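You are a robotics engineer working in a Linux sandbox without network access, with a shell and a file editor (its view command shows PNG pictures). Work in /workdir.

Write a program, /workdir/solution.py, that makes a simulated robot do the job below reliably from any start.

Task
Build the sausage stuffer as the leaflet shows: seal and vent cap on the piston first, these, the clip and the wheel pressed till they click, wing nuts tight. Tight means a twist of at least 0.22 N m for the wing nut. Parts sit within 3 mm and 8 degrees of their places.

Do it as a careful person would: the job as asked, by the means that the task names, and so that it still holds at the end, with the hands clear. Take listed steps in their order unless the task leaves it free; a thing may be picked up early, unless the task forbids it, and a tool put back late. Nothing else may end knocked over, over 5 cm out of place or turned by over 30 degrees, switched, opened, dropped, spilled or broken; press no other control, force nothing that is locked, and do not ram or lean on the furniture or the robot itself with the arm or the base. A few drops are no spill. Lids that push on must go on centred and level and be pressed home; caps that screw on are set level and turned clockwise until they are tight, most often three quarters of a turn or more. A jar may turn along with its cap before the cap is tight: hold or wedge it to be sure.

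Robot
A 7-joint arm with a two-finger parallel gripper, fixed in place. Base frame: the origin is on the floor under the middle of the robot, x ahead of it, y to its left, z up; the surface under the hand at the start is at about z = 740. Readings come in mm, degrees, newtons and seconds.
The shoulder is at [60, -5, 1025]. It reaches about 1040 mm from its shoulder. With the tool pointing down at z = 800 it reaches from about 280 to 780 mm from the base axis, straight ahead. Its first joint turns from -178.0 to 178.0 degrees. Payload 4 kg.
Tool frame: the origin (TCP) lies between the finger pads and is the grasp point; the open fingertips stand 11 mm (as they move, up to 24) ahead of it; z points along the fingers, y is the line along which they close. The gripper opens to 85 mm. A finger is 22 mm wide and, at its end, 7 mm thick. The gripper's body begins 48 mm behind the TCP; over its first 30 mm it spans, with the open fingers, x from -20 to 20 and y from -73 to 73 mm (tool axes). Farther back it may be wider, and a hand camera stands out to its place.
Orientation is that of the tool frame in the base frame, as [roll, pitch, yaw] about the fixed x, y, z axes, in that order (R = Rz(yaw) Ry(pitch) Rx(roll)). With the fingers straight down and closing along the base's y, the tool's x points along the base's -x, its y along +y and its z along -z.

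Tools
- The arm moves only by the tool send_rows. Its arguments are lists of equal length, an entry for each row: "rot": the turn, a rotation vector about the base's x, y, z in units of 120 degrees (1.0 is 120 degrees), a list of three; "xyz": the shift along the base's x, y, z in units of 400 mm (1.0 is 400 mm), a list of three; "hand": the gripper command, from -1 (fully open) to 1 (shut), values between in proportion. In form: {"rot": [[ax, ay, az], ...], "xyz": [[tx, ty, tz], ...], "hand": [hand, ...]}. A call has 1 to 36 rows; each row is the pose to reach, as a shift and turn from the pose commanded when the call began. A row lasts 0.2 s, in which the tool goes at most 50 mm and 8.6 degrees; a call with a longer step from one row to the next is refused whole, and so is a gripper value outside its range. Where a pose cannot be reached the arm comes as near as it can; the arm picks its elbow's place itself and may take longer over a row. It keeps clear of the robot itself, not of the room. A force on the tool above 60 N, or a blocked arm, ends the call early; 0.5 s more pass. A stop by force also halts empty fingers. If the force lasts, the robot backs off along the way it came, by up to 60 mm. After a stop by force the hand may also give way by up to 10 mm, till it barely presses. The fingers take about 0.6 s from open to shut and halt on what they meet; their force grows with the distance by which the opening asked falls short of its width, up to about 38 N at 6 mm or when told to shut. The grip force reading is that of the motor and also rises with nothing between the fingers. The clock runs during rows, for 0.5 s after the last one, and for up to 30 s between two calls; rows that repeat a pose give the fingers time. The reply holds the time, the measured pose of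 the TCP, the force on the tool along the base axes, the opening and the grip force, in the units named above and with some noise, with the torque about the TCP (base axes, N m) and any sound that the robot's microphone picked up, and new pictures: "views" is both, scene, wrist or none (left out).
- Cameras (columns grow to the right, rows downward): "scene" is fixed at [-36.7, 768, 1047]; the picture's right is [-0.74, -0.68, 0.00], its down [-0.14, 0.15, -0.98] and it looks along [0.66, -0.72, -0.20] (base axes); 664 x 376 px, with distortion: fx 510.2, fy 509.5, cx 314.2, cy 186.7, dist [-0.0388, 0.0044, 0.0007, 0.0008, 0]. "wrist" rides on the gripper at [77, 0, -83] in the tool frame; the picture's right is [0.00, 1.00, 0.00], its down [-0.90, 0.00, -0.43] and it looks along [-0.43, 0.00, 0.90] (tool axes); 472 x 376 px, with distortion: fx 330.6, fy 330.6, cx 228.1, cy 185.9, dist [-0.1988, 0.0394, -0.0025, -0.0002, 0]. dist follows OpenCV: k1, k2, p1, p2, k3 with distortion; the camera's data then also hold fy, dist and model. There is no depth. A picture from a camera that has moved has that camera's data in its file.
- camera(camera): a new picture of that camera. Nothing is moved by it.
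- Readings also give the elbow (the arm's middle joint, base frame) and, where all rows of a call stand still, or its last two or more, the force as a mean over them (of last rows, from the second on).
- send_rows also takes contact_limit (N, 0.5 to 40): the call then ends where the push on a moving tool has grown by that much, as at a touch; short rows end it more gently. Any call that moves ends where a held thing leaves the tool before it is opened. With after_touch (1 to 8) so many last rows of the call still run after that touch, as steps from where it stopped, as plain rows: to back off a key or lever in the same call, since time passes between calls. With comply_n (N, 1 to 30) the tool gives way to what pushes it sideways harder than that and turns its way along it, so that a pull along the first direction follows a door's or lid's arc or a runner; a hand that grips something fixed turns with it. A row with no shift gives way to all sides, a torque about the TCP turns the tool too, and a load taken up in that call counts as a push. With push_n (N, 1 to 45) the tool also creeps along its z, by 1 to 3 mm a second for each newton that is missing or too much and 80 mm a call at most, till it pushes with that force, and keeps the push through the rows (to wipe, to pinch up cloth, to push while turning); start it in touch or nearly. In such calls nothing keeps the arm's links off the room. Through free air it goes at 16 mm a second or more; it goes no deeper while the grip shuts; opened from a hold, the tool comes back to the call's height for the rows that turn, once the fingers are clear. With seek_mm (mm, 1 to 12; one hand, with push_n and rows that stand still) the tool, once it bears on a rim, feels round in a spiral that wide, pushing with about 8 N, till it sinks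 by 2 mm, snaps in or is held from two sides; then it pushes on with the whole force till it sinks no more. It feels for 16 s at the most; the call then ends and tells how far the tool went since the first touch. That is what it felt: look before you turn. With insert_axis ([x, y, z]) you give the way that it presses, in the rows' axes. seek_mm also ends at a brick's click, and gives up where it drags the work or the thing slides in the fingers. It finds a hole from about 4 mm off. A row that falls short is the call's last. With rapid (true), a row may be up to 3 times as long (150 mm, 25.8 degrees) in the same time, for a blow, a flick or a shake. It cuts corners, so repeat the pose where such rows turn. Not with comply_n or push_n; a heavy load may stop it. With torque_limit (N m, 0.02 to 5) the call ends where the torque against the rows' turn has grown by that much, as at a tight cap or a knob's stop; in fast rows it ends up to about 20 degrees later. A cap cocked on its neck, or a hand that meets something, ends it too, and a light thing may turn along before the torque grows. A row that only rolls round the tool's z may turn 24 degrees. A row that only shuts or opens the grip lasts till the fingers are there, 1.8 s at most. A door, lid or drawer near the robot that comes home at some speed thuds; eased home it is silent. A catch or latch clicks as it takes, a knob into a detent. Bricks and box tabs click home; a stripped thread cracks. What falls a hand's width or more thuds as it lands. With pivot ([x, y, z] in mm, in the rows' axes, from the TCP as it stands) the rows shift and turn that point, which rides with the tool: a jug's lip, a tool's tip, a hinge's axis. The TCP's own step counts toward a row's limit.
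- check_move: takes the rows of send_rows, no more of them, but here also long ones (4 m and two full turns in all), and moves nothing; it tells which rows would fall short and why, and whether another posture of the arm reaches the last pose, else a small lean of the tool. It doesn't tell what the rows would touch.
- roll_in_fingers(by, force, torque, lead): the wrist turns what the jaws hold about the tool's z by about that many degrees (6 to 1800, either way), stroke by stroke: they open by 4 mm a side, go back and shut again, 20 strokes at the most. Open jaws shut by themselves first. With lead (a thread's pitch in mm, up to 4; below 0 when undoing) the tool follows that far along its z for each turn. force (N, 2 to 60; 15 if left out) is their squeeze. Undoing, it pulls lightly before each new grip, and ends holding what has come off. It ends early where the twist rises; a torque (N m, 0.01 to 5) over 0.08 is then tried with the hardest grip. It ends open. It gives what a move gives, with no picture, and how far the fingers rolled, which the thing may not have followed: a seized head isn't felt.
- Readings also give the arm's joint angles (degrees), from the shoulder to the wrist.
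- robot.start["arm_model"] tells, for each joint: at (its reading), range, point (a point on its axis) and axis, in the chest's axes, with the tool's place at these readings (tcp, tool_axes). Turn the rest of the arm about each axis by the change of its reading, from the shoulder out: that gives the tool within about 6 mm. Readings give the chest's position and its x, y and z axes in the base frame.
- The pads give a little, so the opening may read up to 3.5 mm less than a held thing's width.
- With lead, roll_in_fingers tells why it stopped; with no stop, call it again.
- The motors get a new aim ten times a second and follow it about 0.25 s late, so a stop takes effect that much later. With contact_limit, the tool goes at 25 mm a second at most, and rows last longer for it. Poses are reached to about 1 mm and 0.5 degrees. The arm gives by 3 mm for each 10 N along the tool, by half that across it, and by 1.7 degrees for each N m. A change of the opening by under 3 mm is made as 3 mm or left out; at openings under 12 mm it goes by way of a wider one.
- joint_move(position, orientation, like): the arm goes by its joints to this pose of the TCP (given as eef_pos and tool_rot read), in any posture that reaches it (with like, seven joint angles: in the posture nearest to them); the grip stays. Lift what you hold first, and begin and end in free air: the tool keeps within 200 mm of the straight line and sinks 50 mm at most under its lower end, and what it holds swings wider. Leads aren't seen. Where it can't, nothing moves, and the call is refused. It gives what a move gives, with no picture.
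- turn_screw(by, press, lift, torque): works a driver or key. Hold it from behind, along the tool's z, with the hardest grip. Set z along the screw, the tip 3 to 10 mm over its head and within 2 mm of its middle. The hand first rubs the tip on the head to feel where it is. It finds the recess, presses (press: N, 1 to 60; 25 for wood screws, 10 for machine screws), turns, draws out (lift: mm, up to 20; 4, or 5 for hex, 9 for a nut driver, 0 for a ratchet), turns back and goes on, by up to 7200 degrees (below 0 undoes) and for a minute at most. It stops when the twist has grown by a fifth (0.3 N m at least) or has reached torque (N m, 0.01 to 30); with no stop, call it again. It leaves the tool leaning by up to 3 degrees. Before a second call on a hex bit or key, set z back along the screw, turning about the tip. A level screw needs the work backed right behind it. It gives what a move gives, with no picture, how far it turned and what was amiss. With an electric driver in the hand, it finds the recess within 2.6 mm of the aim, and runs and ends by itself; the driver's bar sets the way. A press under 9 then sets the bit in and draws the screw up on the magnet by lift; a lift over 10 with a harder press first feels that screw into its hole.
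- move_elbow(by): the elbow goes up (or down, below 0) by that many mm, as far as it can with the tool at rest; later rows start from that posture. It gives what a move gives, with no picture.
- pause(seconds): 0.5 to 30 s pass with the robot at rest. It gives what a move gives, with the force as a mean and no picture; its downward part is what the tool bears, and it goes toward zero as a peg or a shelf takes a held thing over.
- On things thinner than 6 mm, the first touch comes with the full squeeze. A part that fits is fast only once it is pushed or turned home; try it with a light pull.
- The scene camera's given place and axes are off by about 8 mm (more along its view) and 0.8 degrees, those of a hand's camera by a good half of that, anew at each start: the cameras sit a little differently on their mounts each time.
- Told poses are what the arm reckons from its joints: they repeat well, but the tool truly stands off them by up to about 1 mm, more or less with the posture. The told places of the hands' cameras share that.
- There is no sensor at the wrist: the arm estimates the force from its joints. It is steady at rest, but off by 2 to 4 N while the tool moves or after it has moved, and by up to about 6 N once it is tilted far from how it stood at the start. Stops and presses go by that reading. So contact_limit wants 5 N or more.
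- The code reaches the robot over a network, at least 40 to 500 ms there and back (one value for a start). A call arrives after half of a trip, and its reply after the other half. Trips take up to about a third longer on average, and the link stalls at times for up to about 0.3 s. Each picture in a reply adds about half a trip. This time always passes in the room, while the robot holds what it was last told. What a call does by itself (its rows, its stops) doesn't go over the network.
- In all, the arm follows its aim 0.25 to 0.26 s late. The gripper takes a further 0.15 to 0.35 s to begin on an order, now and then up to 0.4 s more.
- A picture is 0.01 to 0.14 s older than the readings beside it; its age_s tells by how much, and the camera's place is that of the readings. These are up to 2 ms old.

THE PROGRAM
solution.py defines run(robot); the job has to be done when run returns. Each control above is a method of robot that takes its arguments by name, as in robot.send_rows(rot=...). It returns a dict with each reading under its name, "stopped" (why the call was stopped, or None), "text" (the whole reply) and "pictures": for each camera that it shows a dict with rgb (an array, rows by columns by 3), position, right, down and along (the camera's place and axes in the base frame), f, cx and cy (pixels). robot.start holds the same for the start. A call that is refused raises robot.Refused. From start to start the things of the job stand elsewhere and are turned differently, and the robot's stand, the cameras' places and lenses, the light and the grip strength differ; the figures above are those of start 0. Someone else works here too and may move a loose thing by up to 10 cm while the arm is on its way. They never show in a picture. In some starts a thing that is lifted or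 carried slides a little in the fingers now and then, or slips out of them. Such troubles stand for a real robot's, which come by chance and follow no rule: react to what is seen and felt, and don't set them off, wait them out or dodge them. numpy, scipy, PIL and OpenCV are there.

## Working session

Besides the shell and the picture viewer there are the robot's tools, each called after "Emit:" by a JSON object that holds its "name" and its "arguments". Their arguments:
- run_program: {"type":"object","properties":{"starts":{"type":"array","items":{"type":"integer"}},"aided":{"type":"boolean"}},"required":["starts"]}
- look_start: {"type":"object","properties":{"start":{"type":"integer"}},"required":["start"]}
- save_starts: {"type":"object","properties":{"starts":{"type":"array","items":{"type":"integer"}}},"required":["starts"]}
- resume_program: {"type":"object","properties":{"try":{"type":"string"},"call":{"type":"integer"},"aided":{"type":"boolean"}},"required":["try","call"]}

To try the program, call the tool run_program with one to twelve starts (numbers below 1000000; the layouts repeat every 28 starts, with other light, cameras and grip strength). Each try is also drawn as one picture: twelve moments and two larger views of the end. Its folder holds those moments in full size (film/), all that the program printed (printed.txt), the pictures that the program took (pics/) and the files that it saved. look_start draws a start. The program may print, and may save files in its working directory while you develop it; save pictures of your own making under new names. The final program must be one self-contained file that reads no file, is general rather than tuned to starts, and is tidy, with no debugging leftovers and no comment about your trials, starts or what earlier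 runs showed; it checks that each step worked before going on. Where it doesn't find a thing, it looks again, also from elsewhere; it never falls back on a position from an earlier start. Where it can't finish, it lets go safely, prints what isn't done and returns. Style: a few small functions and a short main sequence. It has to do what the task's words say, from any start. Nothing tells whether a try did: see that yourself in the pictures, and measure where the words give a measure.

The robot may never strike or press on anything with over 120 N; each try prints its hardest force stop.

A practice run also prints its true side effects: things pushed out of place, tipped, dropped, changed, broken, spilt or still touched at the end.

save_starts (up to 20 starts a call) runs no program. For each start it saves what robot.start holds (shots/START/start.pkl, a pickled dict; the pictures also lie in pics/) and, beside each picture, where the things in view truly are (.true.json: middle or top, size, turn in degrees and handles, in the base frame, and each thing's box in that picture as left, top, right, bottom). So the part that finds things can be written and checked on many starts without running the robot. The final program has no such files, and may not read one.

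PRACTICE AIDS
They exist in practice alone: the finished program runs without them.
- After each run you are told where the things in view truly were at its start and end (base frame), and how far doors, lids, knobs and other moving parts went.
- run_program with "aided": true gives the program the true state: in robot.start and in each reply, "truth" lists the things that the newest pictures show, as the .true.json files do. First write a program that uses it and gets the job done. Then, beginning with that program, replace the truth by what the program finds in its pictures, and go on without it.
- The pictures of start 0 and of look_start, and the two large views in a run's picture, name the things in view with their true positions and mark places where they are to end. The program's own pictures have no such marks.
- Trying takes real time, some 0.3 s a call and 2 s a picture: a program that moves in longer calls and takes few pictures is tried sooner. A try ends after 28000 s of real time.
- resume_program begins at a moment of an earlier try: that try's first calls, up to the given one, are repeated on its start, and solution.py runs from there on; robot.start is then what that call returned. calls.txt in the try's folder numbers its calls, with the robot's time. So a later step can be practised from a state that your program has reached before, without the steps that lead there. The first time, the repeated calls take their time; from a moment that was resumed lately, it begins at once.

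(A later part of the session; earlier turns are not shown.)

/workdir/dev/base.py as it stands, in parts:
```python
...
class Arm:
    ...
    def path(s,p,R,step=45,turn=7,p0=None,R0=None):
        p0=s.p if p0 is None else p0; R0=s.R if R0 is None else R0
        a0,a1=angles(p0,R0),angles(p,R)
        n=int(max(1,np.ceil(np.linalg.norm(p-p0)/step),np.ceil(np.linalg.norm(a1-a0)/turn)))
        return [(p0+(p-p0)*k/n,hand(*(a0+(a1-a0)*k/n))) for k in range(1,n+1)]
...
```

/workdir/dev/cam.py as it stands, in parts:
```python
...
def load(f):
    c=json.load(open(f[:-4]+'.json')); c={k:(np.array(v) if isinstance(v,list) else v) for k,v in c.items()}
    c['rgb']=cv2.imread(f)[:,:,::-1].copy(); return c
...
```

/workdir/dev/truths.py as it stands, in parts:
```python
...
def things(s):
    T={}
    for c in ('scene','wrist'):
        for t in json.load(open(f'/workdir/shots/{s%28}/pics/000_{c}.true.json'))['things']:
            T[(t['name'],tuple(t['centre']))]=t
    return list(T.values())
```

```bash
cd /workdir; cat dev/vis.py; cat dev/dims.py; cat dev/dims2.py
```

```text
import numpy as np, cv2
from scipy.spatial.transform import Rotation as Rot
Z=np.array([0,0,1.])
def rpy(a): return Rot.from_euler('xyz',a,degrees=True).as_matrix()
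def frame(p=(0,0,0),a=(0,0,0)):
    T=np.eye(4); T[:3,:3]=rpy(a); T[:3,3]=p; return T
def twist(d):
    T=np.eye(4); T[:3,:3]=Rot.from_rotvec(d[3:],degrees=True).as_matrix(); T[:3,3]=d[:3]; return T
inv=np.linalg.inv
def put(T,P): return np.asarray(P)@T[:3,:3].T+T[:3,3]
def lathe(profile,at=(0,0),n=24,arc=None):
    a=np.linspace(0,2*np.pi,n+1) if arc is None else np.radians(np.linspace(*arc,n+1))
    return np.array([np.c_[at[0]+r*np.cos(a),at[1]+r*np.sin(a),0*a+z] for r,z in profile])
def rod(r,z0,z1,at=(0,0),n=24): return lathe([(0,z0),(r,z0),(r,z1),(0,z1)],at,n)
def tube(ri,ro,z0,z1,at=(0,0),n=40,arc=None): return lathe([(ri,z0),(ro,z0),(ro,z1),(ri,z1),(ri,z0)],at,n,arc)
def prism(xy,z0,z1):
    xy=np.array([*xy,xy[0]],float); c=0*xy+xy[:-1].mean(0)
    return np.array([np.c_[o,0*o[:,0]+z] for o,z in ((c,z0),(xy,z0),(xy,z1),(c,z1))])
def box(x0,x1,y0,y1,z0,z1,r=0):
    (x0,x1),(y0,y1)=sorted((x0,x1)),sorted((y0,y1))
    C=[(x1-r,y1-r),(x0+r,y1-r),(x0+r,y0+r),(x1-r,y0+r)]
    return prism([(x+r*np.cos(a),y+r*np.sin(a)) for k,(x,y) in enumerate(C) for a in (k+np.linspace(0,1,5 if r else 1))*np.pi/2],z0,z1)
class Mesh:
    def __init__(s,solids):
        Q,E,A=[],[],[]
        for g in solids:
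            q=np.stack([g[:-1,:-1],g[:-1,1:],g[1:,1:],g[1:,:-1]],2)
            i=sum(map(len,Q))+np.arange(q[...,0,0].size).reshape(q.shape[:2]); Q.append(q.reshape(-1,4,3))
            E+=[q[:,:,:2].reshape(-1,2,3),q[:,:,::3].reshape(-1,2,3)]
            A+=[np.c_[i.ravel(),np.roll(i,1,k).ravel()] for k in (0,1)]
        s.quads=np.vstack(Q); n=np.cross(s.quads[:,2]-s.quads[:,0],s.quads[:,3]-s.quads[:,1])
        s.normals=n/np.linalg.norm(n,axis=1,keepdims=True)
        s.edges,s.sides=np.vstack(E),np.vstack(A)
        s.length=np.linalg.norm(s.edges[:,1]-s.edges[:,0],axis=1)
        s.sharp=(s.normals[s.sides[:,0]]*s.normals[s.sides[:,1]]).sum(1)<.8
    def facing(s,eye): return ((eye-s.quads[:,0])*s.normals).sum(1)>0
    def outline(s,eye,step,clear=False):
        f=s.facing(eye)[s.sides]
        k=np.flatnonzero((f[:,0]!=f[:,1])|s.sharp&(f.any(1)|clear))
        ends=np.cumsum(s.length[k]); at=np.arange(step/2,ends[-1],step); j=np.searchsorted(ends,at)
        return k[j],1-(ends[j]-at)/s.length[k[j]]
    def points(s,k,t): return s.edges[k,0]+t[:,None]*(s.edges[k,1]-s.edges[k,0])
    def hides(s,eye,P):
        f=s.facing(eye); v=s.quads[f]-eye; n=s.normals[f]; P=P-eye
        out=P@n.T<(n*v[:,0]).sum(1)-.4
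        for k in range(4): out&=P@np.cross(v[:,k],v[:,k-1]).T>=-1e-3
        return out.any(1)
class Shot:
    def __init__(s,c,tool=None,gap=85):
        s.rgb=c['rgb']; s.img=cv2.GaussianBlur(c['rgb'].astype(np.float32),(0,0),.7)
        s.told=np.eye(4); s.told[:3]=np.c_[c['right'],c['down'],c['along'],c['position']]
        s.K=np.array([[c['f'],0,c['cx']],[0,c['fy'],c['cy']],[0,0,1]]); s.dist=np.array(c['dist']); s.tool=tool; s.gap=gap
    def pixels(s,q):
        x,y=np.moveaxis(q[...,:2]/np.maximum(q[...,2:],1),-1,0); k1,k2,p1,p2,_=s.dist
        r=x*x+y*y; g=1+k1*r+k2*r*r
        return np.stack([x*g+2*p1*x*y+p2*(r+2*x*x),y*g+p1*(r+2*y*y)+2*p2*x*y],-1)*s.K.diagonal()[:2]+s.K[:2,2]
    def inside(s,u,m=3): return ((u>m)&(u<np.array(s.rgb.shape[1::-1])-1-m)).all(-1)
    def contrast(s,u,n,reach):
        k=np.arange(-reach-1,reach+1.01,.5); t=n[:,::-1]*[1,-1]
        m=(u[:,None]+k[:,None]*n[:,None]).astype(np.float32)
        v=sum(cv2.remap(s.img,m+(a*t[:,None]).astype(np.float32),None,cv2.INTER_CUBIC,borderMode=cv2.BORDER_REPLICATE) for a in(-1.2,0,1.2))/3
        g=np.linalg.norm(v[:,2:]-v[:,:-2],axis=2)/np.sqrt(v[:,1:-1].mean(2)+20)
        return k[1:-1],g
    def seek(s,u,n,reach):
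        k,g=s.contrast(u,n,reach); a,b,c=g[:,:-2],g[:,1:-1],g[:,2:]
        sc=np.where((b>=a)&(b>c),np.sqrt(b)*np.exp(-(k[1:-1]/reach)**2),0); j=sc.argmax(1); i=np.arange(len(u))
        a,b,c=a[i,j],b[i,j],c[i,j]
        return k[1:-1][j]+.25*(a-c)/np.minimum(a-2*b+c,-1e-6),np.where(sc[i,j]>0,b,0)
def tip(g): return 24-57.15+np.sqrt(57.15**2-(g/2-6.2)**2)
def fingers(g):
    t,h=tip(g),g/2
    return Mesh([box(x0,x1,s*y0,s*y1,z0,z1) for s in(1,-1) for x0,x1,y0,y1,z0,z1 in ((-12.5,12.5,h-1,h+16,t-39,t+1.5),(-22,22,min(h-3,5),h+35,-75,t-38))])
def trace(shot,mesh,T,fix,step=3,clear=False,others=()):
    "visible edge samples of mesh at pose T"
    C=shot.told@fix; M=inv(C)@T; eye=inv(M)[:3,3]
    k,t=mesh.outline(eye,step*np.linalg.norm(eye)/shot.K[0,0],clear); P=mesh.points(k,t)
    q=put(M,P); u=shot.pixels(q)
    d=shot.pixels(put(M,mesh.points(k,t+.1/mesh.length[k])))-u; L=np.linalg.norm(d,axis=1)
    ok=shot.inside(u)&(q[:,2]>20)&(L*q[:,2]/shot.K[0,0]>.03)&(np.abs(q[:,:2]).max(1)<q[:,2])
    if not clear: ok[ok]=~mesh.hides(eye,P[ok])
    for m,U in others:
        B=inv(U); ok[ok]=~m.hides(put(B,C[:3,3]),put(B@T,P[ok]))
    return k[ok],t[ok],u[ok],(d[:,::-1]*[1,-1]/np.maximum(L,1e-9)[:,None])[ok]
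import sys; sys.path.insert(0,'/workdir/dev')
from vis import *; import pickle
def stand(d):
    g=d
    S=[box(-g['px'],g['px'],g['py0'],g['py1'],g['p0'],g['pz'],g['pr']),tube(g['si'],g['so'],g['pz'],g['sz'],arc=(-71,251)),box(-g['dx'],g['dx'],g['dy0'],g['fy1'],g['pz'],g['dz'])]
    for s in(1,-1):
        S+=[box(s*g['wx0'],s*g['wx1'],g['wy0'],g['wy1'],g['pz'],g['wz']),box(s*g['bx'],s*g['wx0'],g['by0'],g['wy1'],g['pz'],g['lz']),box(s*g['fx'],s*g['wx0'],g['wy0'],g['fy1'],g['pz'],g['lz']),
            lathe([(0,g['pz']),(g['r'],g['pz']),(g['r'],g['h']),(g['rs'],g['h']),(g['rs'],g['hs']),(0,g['hs'])],(s*g['post'],0))]
    return Mesh(S)
STAND=dict(p0=1.5,px=84.5,py0=-70,py1=51,pz=13.3,pr=13,si=40,so=43.5,sz=25.5,dx=10,dy0=-70,dz=22,fy1=-56.2,wx0=17,wx1=22,wy0=-63.5,wy1=-47.5,wz=49.2,bx=13,by0=-50.4,lz=44.3,fx=10.5,r=7,h=141.7,rs=4,hs=169,post=62)
def shots(M,idx): return [Shot(M[i]['cam'],frame(M[i]['p'],M[i]['r'])) for i in idx]
FING=fingers(85)
def measure(make,dims,free,T,S,fix,reaches,dof=(0,1,5),cal=False,clear=False,pershot=0.,verbose=True,prior=3.):
    dims=dict(dims); adj=[np.zeros(6) for s in S]
    for reach in reaches:
        mesh=make(dims); alts=[make({**dims,n:dims[n]+.05}) for n in free]
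        J,r,w=[],[],[]
        for si,s in enumerate(S):
            f=fix@twist(adj[si])
            k,t,u,n=trace(s,mesh,T,f,2,clear,[(FING,s.tool)] if s.gap==85 else [])
            if not len(k): continue
            off,g=s.seek(u,n,reach); C=inv(s.told@f); P=mesh.points(k,t)
            px=lambda M,P:((s.pixels(put(M,P))-u)*n).sum(1)
            cols=[px(C@T,m.points(k,t))/.05 for m in alts]+[px(C@T@twist(np.eye(6)[a]*.01),P)/.01 for a in dof]
            cam=[px(inv(twist(np.eye(6)[a]*.01))@C@T,P)/.01 for a in range(6)]
            cols+=[c*cal for c in cam]
            for sj in range(len(S)): cols+=[c*(sj==si)*(pershot>0) for c in cam]
            J.append(np.array(cols).T); r.append(off); w.append(np.clip(g/.6,0,1)**2)
        J,r,w=np.vstack(J),np.concatenate(r),np.concatenate(w)
        nf=len(free); nd=len(dof)
        lam=np.r_[np.full(nf,prior),np.full(nd+6,1e-2),np.tile([1,1,1,30,30,30],len(S))*(pershot or 1)]
        x0=np.r_[np.zeros(nf+nd+6),np.concatenate(adj)]; x=np.zeros(J.shape[1])
        for it in range(6):
            W=w/(1+((r-J@x)/(reach/(3+it)+.15))**2)
            x=np.linalg.solve(J.T@(W[:,None]*J)+np.diag(lam),J.T@(W*r)-lam*x0)
        for n,v in zip(free,x): dims[n]+=v
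        d=np.zeros(6); d[list(dof)]=x[nf:nf+nd]; T=T@twist(d); fix=fix@twist(x[nf+nd:nf+nd+6])
        for si in range(len(S)): adj[si]+=x[nf+nd+6+6*si:][:6]
    if verbose:
        print('med res %.2f n %d'%(np.median(np.abs((r-J@x)[w>.5])),len(r)),'pose',T[:3,3].round(2),Rot.from_matrix(T[:3,:3]).as_euler('xyz',degrees=True).round(2))
        if cal: print('fix',fix[:3,3].round(2),Rot.from_matrix(fix[:3,:3]).as_rotvec(degrees=True).round(2))
        if free: print({k:round(float(v),1) for k,v in dims.items()})
    return dims,T,fix,adj
def overlay(s,mesh,T,fix,sc=3,clear=False,pad=15,others=(),size=None):
    k,t,u,n=trace(s,mesh,T,fix,2.,clear,others)
    lo=np.maximum(u.min(0)-pad,0).astype(int); hi=(u.max(0)+pad).astype(int)
    im=(255*(s.rgb[lo[1]:hi[1],lo[0]:hi[0],::-1]/255.)**.7).astype(np.uint8)
    if size: sc=size/max(im.shape[:2])
    im=cv2.resize(im,None,fx=sc,fy=sc,interpolation=cv2.INTER_CUBIC)
    for p in ((u-lo+.5)*sc-.5): cv2.circle(im,tuple(np.round(p).astype(int)),0,(255,255,0),2 if sc>5 else 1)
    return im
def tile(ims,cols,f='/workdir/tmp/a.png'):
    H=max(i.shape[0] for i in ims);W=max(i.shape[1] for i in ims)
    ims=[np.pad(i,((0,H-i.shape[0]+2),(0,W-i.shape[1]+2),(0,0))) for i in ims]
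    while len(ims)%cols: ims.append(np.zeros_like(ims[0]))
    cv2.imwrite(f,np.vstack([np.hstack(ims[i:i+cols]) for i in range(0,len(ims),cols)]))
if __name__=='__main__':
    M=pickle.load(open('/workdir/runs/008_start4/meta.pkl','rb')); S=shots(M,range(14))
    T=frame((537,257,740),(0,0,-85))@frame((0,11,0)); fix=np.eye(4)
    d,T,fix,_=measure(stand,STAND,[],T,S,fix,[14,12,10,8,6],cal=True)
    d,T,fix,_=measure(stand,d,[],T,S,fix,[6,5,4,3,3,2,2],cal=True)
    d,T,fix,adj=measure(stand,d,list(d),T,S,fix,[3,2,2,2,1.5,1.5],cal=True,pershot=10)
    print(np.round(adj,2)); pickle.dump((d,T,fix),open('/workdir/tmp/st.pkl','wb'))
    tile([overlay(S[i],stand(d),T,fix@twist(adj[i]),size=900) for i in (2,7,8,6)],2)
from dims import *
MA=pickle.load(open('/workdir/runs/008_start4/meta.pkl','rb')); MB=pickle.load(open('/workdir/runs/010_start9/meta.pkl','rb'))
d,_,fa=pickle.load(open('/workdir/tmp/st.pkl','rb'))
S=shots(MB,range(7)); _,_,fb,_=measure(stand,d,[],frame((650,300,740),(0,0,-89)),S,np.eye(4),[14,12,10,8,6,4,3,2,2],cal=True)
turn=lambda g,a,p=(0,0,0):put(frame(p,a),g)
def piston(g): return Mesh([lathe([(0,0),(g['r0'],0),(g['r0'],g['z0']),(g['r1'],g['z0']),(g['r1'],g['z1']),(0,g['z1'])],n=48),lathe([(0,g['z1']),(g['r2'],g['z1']),(g['r2'],g['z2']),(g['r3'],g['z2']),(g['r3'],g['z3']),(0,g['z3'])]),rod(g['vr'],g['z1'],g['vz'],(g['vx'],0))])
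def seal(g): return Mesh([tube(g['ri'],g['ro'],0,g['h'],n=48)])
def cap(g): return Mesh([turn(lathe([(0,5),(g['ri'],5),(g['ri'],-g['l']),(g['r']-g['c0'],-g['l']),(g['r'],-g['l']+g['c0']),(g['r'],g['l']-g['c']),(g['r']-g['c'],g['l']),(0,g['l'])]),(90,0,0),(0,0,g['z']))])
def barrel(g): return Mesh([lathe([(0,0),(g['ro'],0),(g['ro'],g['zb']),(g['rb'],g['zb']),(g['rb'],g['h']),(g['ri'],g['h']),(g['ri'],g['zf']),(0,g['zf'])],n=48),turn(tube(g['oi'],g['oo'],37,g['oy'],n=24),(90,0,0),(0,0,g['oz']))])
def nozzle(g): return Mesh([turn(s,(90,0,0)) for s in (box(-g['w'],g['w'],-g['h'],g['h'],-g['t'],g['t']),lathe([(0,g['t']),(g['r0'],g['t']),(g['r1'],g['l']),(0,g['l'])]))])
def clip(g): return Mesh([box(-g['l'],g['l'],-g['w'],g['w'],g['z'],g['h'])]+[box(s*g['x'],s*g['l'],-g['w'],g['w'],0,g['z']) for s in(1,-1)])
def cross(g): return Mesh([box(-g['l'],g['l'],-g['w'],g['w'],0,g['h'],g['r']),tube(g['ri'],g['ro'],g['h'],g['z'],n=24)]+[tube(g['hr'],g['hr']+.01,g['h'],g['h']+.01,(s*g['x'],0),16) for s in(1,-1)])
def nut(g): return Mesh([lathe([(g['ri'],0),(g['r0'],0),(g['r1'],g['h']),(g['ri'],g['h']),(g['ri'],0)])]+[turn(prism([(7,2),(g['xa'],g['za']),(g['xb'],g['zb']),(g['xc'],g['zc']),(g['xd'],g['zd']),(7,g['h'])],-g['t'],g['t']),(90,0,a)) for a in (0,180)])
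def wheel(g): return Mesh([rod(g['rh'],0,g['z0']),lathe([(0,g['z0']),(g['r'],g['z0']),(g['r'],g['z1']),(0,25)],n=12)])
def both(ia,ib):
    A=shots(MA,ia); B=shots(MB,ib)
    for s in A: s.told=s.told@fa
    for s in B: s.told=s.told@fb
    return A,B
P={'piston':(piston,dict(r0=35,z0=6,r1=29,z1=16,r2=6,z2=153,r3=4,z3=164,vr=2.7,vz=26,vx=20),[22,23,24,25,26,27,28],[12,13,27,15],frame((469,30,740),(0,0,25)),frame((566,84,740),(0,0,-48))),
'seal':(seal,dict(ri=29.5,ro=35.5,h=9.5),[32,33,34,14],[18,19],frame((481,440,740)),frame((491,564,740))),
'cap':(cap,dict(ri=3.2,r=6.5,l=8,c=1.5,c0=.8,z=6.5),[35,36,37],[20,21,27],frame((630,77,740),(0,0,-150+90)),frame((770,71,740),(0,0,143+90))),
'barrel':(barrel,dict(ro=38,rb=39,zb=108,h=115,ri=36,zf=3,oi=7,oo=11,oy=50,oz=16),[14,15,16,17,18],[7,8,9],frame((559,513,740),(0,0,-140))@frame((0,5.5,0)),frame((736,548,740),(0,0,-129))@frame((0,5.5,0))),
'nozzle':(nozzle,dict(w=16,h=16,t=2,r0=9.5,r1=6.5,l=70),[19,20,21],[10,11],frame((395,337,751),(8,0,-88))@frame((0,34,0)),frame((542,444,751),(8,0,-89))@frame((0,34,0))),
'clip':(clip,dict(l=26,w=8.5,z=13,h=17,x=23),[19,20,21],[16,17,19],frame((363,397,740),(0,0,48)),frame((415,530,740),(0,0,110))),
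'cross':(cross,dict(l=76,w=14,h=15,r=8,ri=6.7,ro=12.5,z=22,hr=4.5,x=62),[26,27,28],[14,15,23],frame((371,69,740),(0,0,-119)),frame((481,142,740),(0,0,-114))),
'nut':(nut,dict(ri=4,r0=8.5,r1=7.3,h=11,xa=13,za=3,xb=18,zb=14,xc=16.5,zc=19,xd=11,zd=20,t=1.8),[41,42,43],[22,23],frame((303,237,740),(0,0,54)),frame((455,259,740),(0,0,47))),
'wheel':(wheel,dict(rh=12,z0=11,r=29,z1=20),[44,45,46],[26,27,12],frame((320,-68,740),(0,0,98)),frame((638,31,740),(0,0,48)))}
ims=[]
for n in sys.argv[1:]:
    make,g,ia,ib,Ta,Tb=P[n]; A,B=both(ia,ib); I=np.eye(4); cl=n=='barrel'; dof=(0,1,2,3,5) if n=='nozzle' else (0,1,5)
    print(n)
    _,Ta,_,_=measure(make,g,[],Ta,A,I,[5,4,3,2],dof,clear=cl); _,Tb,_,_=measure(make,g,[],Tb,B,I,[5,4,3,2],dof,clear=cl)
    import copy
    A2=[copy.copy(s) for s in A]
    for s in A2: s.told=Tb@inv(Ta)@s.told; s.tool=Tb@inv(Ta)@s.tool
    g,T,_,adj=measure(make,g,list(g),Tb,A2+B,I,[5,4,3,3,2,2,2,1.5,1.5],dof,clear=cl,pershot=30)
    for i in (len(A)-2,len(A)-1,len(A)+1,len(A)+len(B)-1 if n=='piston' else len(A)): ims.append(overlay((A2+B)[i],make(g),T,twist(adj[i]),size=460,clear=cl,pad=8))
tile(ims,4)
```

View /workdir/start0/pics/000_scene.png

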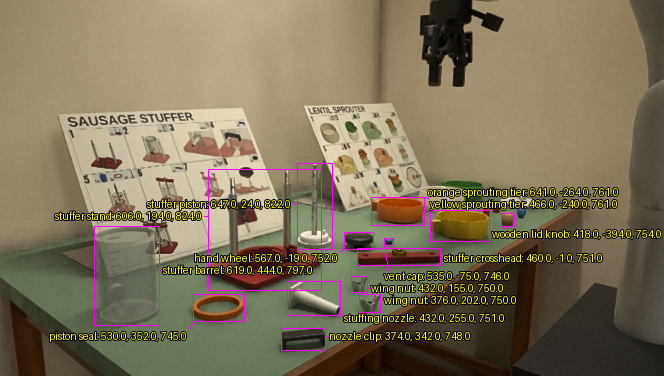

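```bash
cd /workdir; ls tmp start0 start0/pics shots/0 shots/0/pics pics; cat dev/truths.py dev/lay.py dev/m.py dev/v.py dev/e4.py; python3 -c "
import sys; sys.path.insert(0,'dev')
from truths import *
for t in things(0).items() if isinstance(things(0),dict) else things(0): print(t)
"
```

```text
pics:

shots/0:
pics
start.pkl

shots/0/pics:
000_scene.json
000_scene.png
000_scene.true.json
000_wrist.json
000_wrist.png
000_wrist.true.json

start0:
pics

start0/pics:
000_scene.json
000_scene.png
000_wrist.json
000_wrist.png

tmp:
a.png
b.png
m0.png
m18.png
m27.png
m9.png
st.pkl
import json
def things(s):
    T={}
    for c in ('scene','wrist'):
        for t in json.load(open(f'/workdir/shots/{s%28}/pics/000_{c}.true.json'))['things']:
            T[(t['name'],tuple(t['centre']))]=t
    return list(T.values())
import json
for s in range(28):
    T={}
    for c in ('scene','wrist'):
        for t in json.load(open(f'shots/{s}/pics/000_{c}.true.json'))['things']:
            T[(t['name'],tuple(t['centre']))]=t
    out=[]
    for (n,c),t in T.items():
        if any(k in n for k in('stuff','nozzle','piston','vent','wing','wheel')):
            out.append(f"{n.split()[-1]}({c[0]:.0f},{c[1]:.0f},{c[2]:.0f};{t['yaw']:.0f}"+(f" t{t['tilt']}" if t['tilt'] else '')+")")
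    print(s,' '.join(out))
import collections
S=collections.defaultdict(set)
for s in range(28):
    for c in ('scene','wrist'):
        for t in json.load(open(f'shots/{s}/pics/000_{c}.true.json'))['things']:
            S[t['name']].add(tuple(t['size']))
for k,v in S.items(): print(k,v)
import sys,cv2,numpy as np
# m.py out cols scale [rot] files...
out,cols,sc=sys.argv[1],int(sys.argv[2]),float(sys.argv[3]); fs=sys.argv[4:]
rot=fs[0]=='rot'
if rot: fs=fs[1:]
ims=[]
for f in fs:
    im=cv2.imread(f)
    if rot: im=im[::-1,::-1].copy()
    im=cv2.resize(im,None,fx=sc,fy=sc,interpolation=cv2.INTER_CUBIC if sc>1 else cv2.INTER_AREA)
    cv2.putText(im,f.split('/')[-1][:-4],(4,16),0,0.5,(0,255,255),1); ims.append(im)
H=max(i.shape[0] for i in ims);W=max(i.shape[1] for i in ims)
ims=[np.pad(i,((0,H-i.shape[0]),(0,W-i.shape[1]),(0,0))) for i in ims]
while len(ims)%cols: ims.append(np.zeros_like(ims[0]))
cv2.imwrite(out,np.vstack([np.hstack(ims[i:i+cols]) for i in range(0,len(ims),cols)]))
import pickle,sys,cv2,numpy as np
M=pickle.load(open(sys.argv[1],'rb')); idx=eval(sys.argv[2]); cols=int(sys.argv[3]); sc=float(sys.argv[4]); crop=int(sys.argv[5]) if len(sys.argv)>5 else 0
ims=[]
for i in idx:
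    im=M[i]['cam']['rgb'][:,:,::-1]
    if crop: im=im[186-crop:186+crop,228-crop:228+crop]
    im=(255*(im/255.)**.75).astype(np.uint8)
    im=cv2.resize(im,None,fx=sc,fy=sc,interpolation=cv2.INTER_CUBIC); cv2.putText(im,str(i),(4,16),0,0.6,(0,255,255),1); ims.append(im)
while len(ims)%cols: ims.append(np.zeros_like(ims[0]))
cv2.imwrite('/workdir/tmp/a.png',np.vstack([np.hstack(ims[i:i+cols]) for i in range(0,len(ims),cols)]))
def run(robot):
    a=Arm(robot); T=robot.start['truth']; pts=cloud(T)
    a.jump(np.array([450,100,1030.]),hand(azim([450,100]),0))
    meta=[]
    def snap(n,t):
        o=a.last; meta.append(dict(name=n,cam=o['pictures']['wrist'],p=o['eef_pos'],r=o['tool_rot'],truth=t,all=o['truth'],gap=o['finger_gap'])); print(len(meta)-1,n); pickle.dump(meta,open('meta.pkl','wb'))
    for t in T:
        n=t['name']
        if not any(k in n for k in('stuff','nozzle','piston','vent','wing','wheel')): continue
        c=np.array(t['centre']); tg=[(c,150)]; plan=((25,(0,40,-40,90,-90),1),(85,(0,50,-50,90,-90,25,-25,110,-110),3),(55,(0,-60,60,90,-90),1))
        if 'stand' in n: tg=[(np.array([*c[:2],800]),280)]; plan=((25,(0,90,-90),2),(0,(150,-150,90,-90,0),3),(60,(0,60,-60),2))
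        if 'stuffer piston' in n: tg=[(np.array([*c[:2],755]),150),(np.array([*c[:2],890]),150)]; plan=((85,(0,50,-50,90,-90,25,-25,110,-110),3),(60,(0,-60,60,90,-90),1))
        if 'barrel' in n: tg=[(c,210)]
        if 'cross' in n: tg=[(c,180)]
        for c,d in tg:
            for tilt,yaws,cnt in plan:
                k=0
                for y in yaws:
                    if k>=cnt: break
                    for dd in (0,15,30,50):
                        p,R=viewpose(c,d+dd,azim(c)+y,tilt)
                        if reach(p,R) and min(clearance(p+Z*h,R,85,pts) for h in range(0,240,20))>6 and a.lifted(p,R,1000) is not None and np.linalg.norm((a.lifted(p,R,1000)-p)[:2])<10:
                            o=a.over(p,R,z=1000,views='wrist'); k+=1; snap(n,t)
                            if o['stopped']: return
                            break
    for g in (85,70,55,40,28,17,12,0):
        a.grip(g,3,views='wrist'); snap('fingers',None)
    a.grip(85)
    st=np.array(T[0]['centre'])
    for y,x,z,d,tl in ((150,205,870,150,85),(110,160,790,200,55),(-110,160,790,200,55),(-150,205,870,150,85)):
        p,R=viewpose([st[0]+x,st[1]+y,z],d,0,tl); print(clearance(p,R,85,pts),reach(p,R))
        if reach(p,R) and clearance(p,R,85,pts)>4: a.over(p,R,views='wrist'); snap('leaflet',None)
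{'name': 'stuffer stand', 'centre': [606.0, 194.0, 824.0], 'size': [170.0, 122.0, 169.0], 'yaw': -89.0, 'tilt': 0, 'foot_top_z': [740.0, 909.0], 'box': [371, 171, 493, 298]}
{'name': 'stuffer barrel', 'centre': [619.0, 444.0, 797.0], 'size': [78.0, 89.0, 115.0], 'yaw': 85.0, 'tilt': 0, 'foot_top_z': [740.0, 855.0]}
{'name': 'stuffing nozzle', 'centre': [432.0, 255.0, 751.0], 'size': [32.0, 72.0, 32.0], 'yaw': -78.0, 'tilt': 8, 'foot_top_z': [731.0, 772.0], 'box': [477, 91, 491, 128]}
{'name': 'stuffer piston', 'centre': [647.0, 24.0, 822.0], 'size': [70.0, 70.0, 164.0], 'yaw': -140.0, 'tilt': 0, 'foot_top_z': [740.0, 904.0], 'box': [297, 213, 346, 299]}
{'name': 'stuffer crosshead', 'centre': [460.0, -1.0, 751.0], 'size': [152.0, 28.0, 22.0], 'yaw': -132.0, 'tilt': 0, 'foot_top_z': [740.0, 762.0], 'box': [272, 61, 365, 157]}
{'name': 'nozzle clip', 'centre': [374.0, 342.0, 748.0], 'size': [52.0, 17.0, 17.0], 'yaw': 55.0, 'tilt': 0, 'foot_top_z': [740.0, 757.0]}
{'name': 'piston seal', 'centre': [530.0, 352.0, 745.0], 'size': [71.0, 71.0, 10.0], 'yaw': -66.0, 'tilt': 0, 'foot_top_z': [740.0, 749.0]}
{'name': 'vent cap', 'centre': [535.0, -75.0, 746.0], 'size': [13.0, 13.0, 16.0], 'yaw': -151.0, 'tilt': 88, 'foot_top_z': [740.0, 753.0], 'box': [252, 158, 265, 172]}
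{'name': 'wing nut', 'centre': [432.0, 155.0, 750.0], 'size': [36.0, 17.0, 20.0], 'yaw': 88.0, 'tilt': 0, 'foot_top_z': [740.0, 760.0], 'box': [425, 85, 451, 100]}
{'name': 'wing nut', 'centre': [376.0, 202.0, 750.0], 'size': [36.0, 17.0, 20.0], 'yaw': -103.0, 'tilt': 0, 'foot_top_z': [740.0, 760.0], 'box': [462, 46, 486, 63]}
{'name': 'hand wheel', 'centre': [567.0, -19.0, 752.0], 'size': [58.0, 58.0, 25.0], 'yaw': 125.0, 'tilt': 0, 'foot_top_z': [740.0, 765.0], 'box': [279, 169, 323, 212]}
{'name': 'yellow sprouting tier', 'centre': [466.0, -240.0, 761.0], 'size': [130.0, 110.0, 42.0], 'yaw': 61.0, 'tilt': 0, 'foot_top_z': [740.0, 782.0], 'box': [67, 65, 177, 164]}
{'name': 'orange sprouting tier', 'centre': [641.0, -264.0, 761.0], 'size': [130.0, 110.0, 42.0], 'yaw': 11.0, 'tilt': 0, 'foot_top_z': [740.0, 782.0], 'box': [82, 194, 164, 279]}
{'name': 'siphon cap', 'centre': [488.0, -378.0, 751.0], 'size': [18.0, 18.0, 22.0], 'yaw': -89.0, 'tilt': 0, 'foot_top_z': [740.0, 762.0], 'box': [23, 128, 43, 145]}
{'name': 'wooden lid knob', 'centre': [418.0, -394.0, 754.0], 'size': [26.0, 26.0, 28.0], 'yaw': -89.0, 'tilt': 0, 'foot_top_z': [740.0, 768.0], 'box': [-4, 74, 26, 99]}
```

```bash
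cd /workdir; python3 -c "
import pickle
for f in ('runs/008_start4/meta.pkl','runs/010_start9/meta.pkl'):
    M=pickle.load(open(f,'rb')); print([(i,m['name']) for i,m in enumerate(M)])
"; ls runs/*/ | head -60; ls runs/006_start4/pics runs/007_start4/pics runs/005_start24/pics | head -60
```

```text
[(0, 'stuffer stand'), (1, 'stuffer stand'), (2, 'stuffer stand'), (3, 'stuffer stand'), (4, 'stuffer stand'), (5, 'stuffer stand'), (6, 'stuffer stand'), (7, 'stuffer stand'), (8, 'stuffer stand'), (9, 'stuffer stand'), (10, 'stuffer stand'), (11, 'stuffer stand'), (12, 'stuffer stand'), (13, 'stuffer stand'), (14, 'stuffer barrel'), (15, 'stuffer barrel'), (16, 'stuffer barrel'), (17, 'stuffer barrel'), (18, 'stuffer barrel'), (19, 'stuffing nozzle'), (20, 'stuffing nozzle'), (21, 'stuffing nozzle'), (22, 'stuffer piston'), (23, 'stuffer piston'), (24, 'stuffer piston'), (25, 'stuffer piston'), (26, 'stuffer crosshead'), (27, 'stuffer crosshead'), (28, 'stuffer crosshead'), (29, 'nozzle clip'), (30, 'nozzle clip'), (31, 'nozzle clip'), (32, 'piston seal'), (33, 'piston seal'), (34, 'piston seal'), (35, 'vent cap'), (36, 'vent cap'), (37, 'vent cap'), (38, 'wing nut'), (39, 'wing nut'), (40, 'wing nut'), (41, 'wing nut'), (42, 'wing nut'), (43, 'wing nut'), (44, 'hand wheel'), (45, 'hand wheel'), (46, 'hand wheel')]
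[(0, 'stuffer stand'), (1, 'stuffer stand'), (2, 'stuffer stand'), (3, 'stuffer stand'), (4, 'stuffer stand'), (5, 'stuffer stand'), (6, 'stuffer stand'), (7, 'stuffer barrel'), (8, 'stuffer barrel'), (9, 'stuffer barrel'), (10, 'stuffing nozzle'), (11, 'stuffing nozzle'), (12, 'stuffer piston'), (13, 'stuffer piston'), (14, 'stuffer crosshead'), (15, 'stuffer crosshead'), (16, 'nozzle clip'), (17, 'nozzle clip'), (18, 'piston seal'), (19, 'piston seal'), (20, 'vent cap'), (21, 'vent cap'), (22, 'wing nut'), (23, 'wing nut'), (24, 'wing nut'), (25, 'wing nut'), (26, 'hand wheel'), (27, 'hand wheel'), (28, 'fingers'), (29, 'fingers'), (30, 'fingers'), (31, 'fingers'), (32, 'fingers'), (33, 'fingers'), (34, 'fingers'), (35, 'fingers'), (36, 'leaflet')]
runs/002_start1/:
pics

runs/004_start11/:
calls.txt
film
film.png
pics
printed.txt
solution.py

runs/005_start24/:
calls.txt
film
film.png
pics
printed.txt
solution.py

runs/006_start4/:
calls.txt
film
film.png
pics
printed.txt
solution.py

runs/007_start4/:
calls.txt
film
film.png
pics
printed.txt
solution.py

runs/008_start4/:
calls.txt
film
film.png
meta.pkl
pics
printed.txt
solution.py

runs/009_start9/:
calls.txt
film
film.png
meta.pkl
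pics
printed.txt
solution.py

runs/010_start9/:
calls.txt
film
film.png
meta.pkl
pics
printed.txt
runs/005_start24/pics:
000_scene.json
000_scene.png
000_wrist.json
000_wrist.png
002_scene.json
002_scene.png
003_scene.json
003_scene.png
004_scene.json
004_scene.png
004_wrist.json
004_wrist.png
005_scene.json
005_scene.png
006_scene.json
006_scene.png

runs/006_start4/pics:
000_scene.json
000_scene.png
000_wrist.json
000_wrist.png
003_wrist.json
003_wrist.png
005_wrist.json
005_wrist.png
007_wrist.json
007_wrist.png
008_wrist.json
008_wrist.png
010_wrist.json
010_wrist.png
011_wrist.json
011_wrist.png
013_wrist.json
013_wrist.png
015_wrist.json
015_wrist.png
016_wrist.json
016_wrist.png
018_wrist.json
018_wrist.png
020_wrist.json
020_wrist.png
022_wrist.json
022_wrist.png
023_wrist.json
023_wrist.png
025_wrist.json
025_wrist.png
027_wrist.json
027_wrist.png
029_wrist.json
029_wrist.png
030_wrist.json
030_wrist.png
032_wrist.json
032_wrist.png
034_wrist.json
```

```bash
cd /workdir; python3 dev/v.py runs/010_start9/meta.pkl "[36,2,5,12]" 2 1.6
```

```text
(no output)
```

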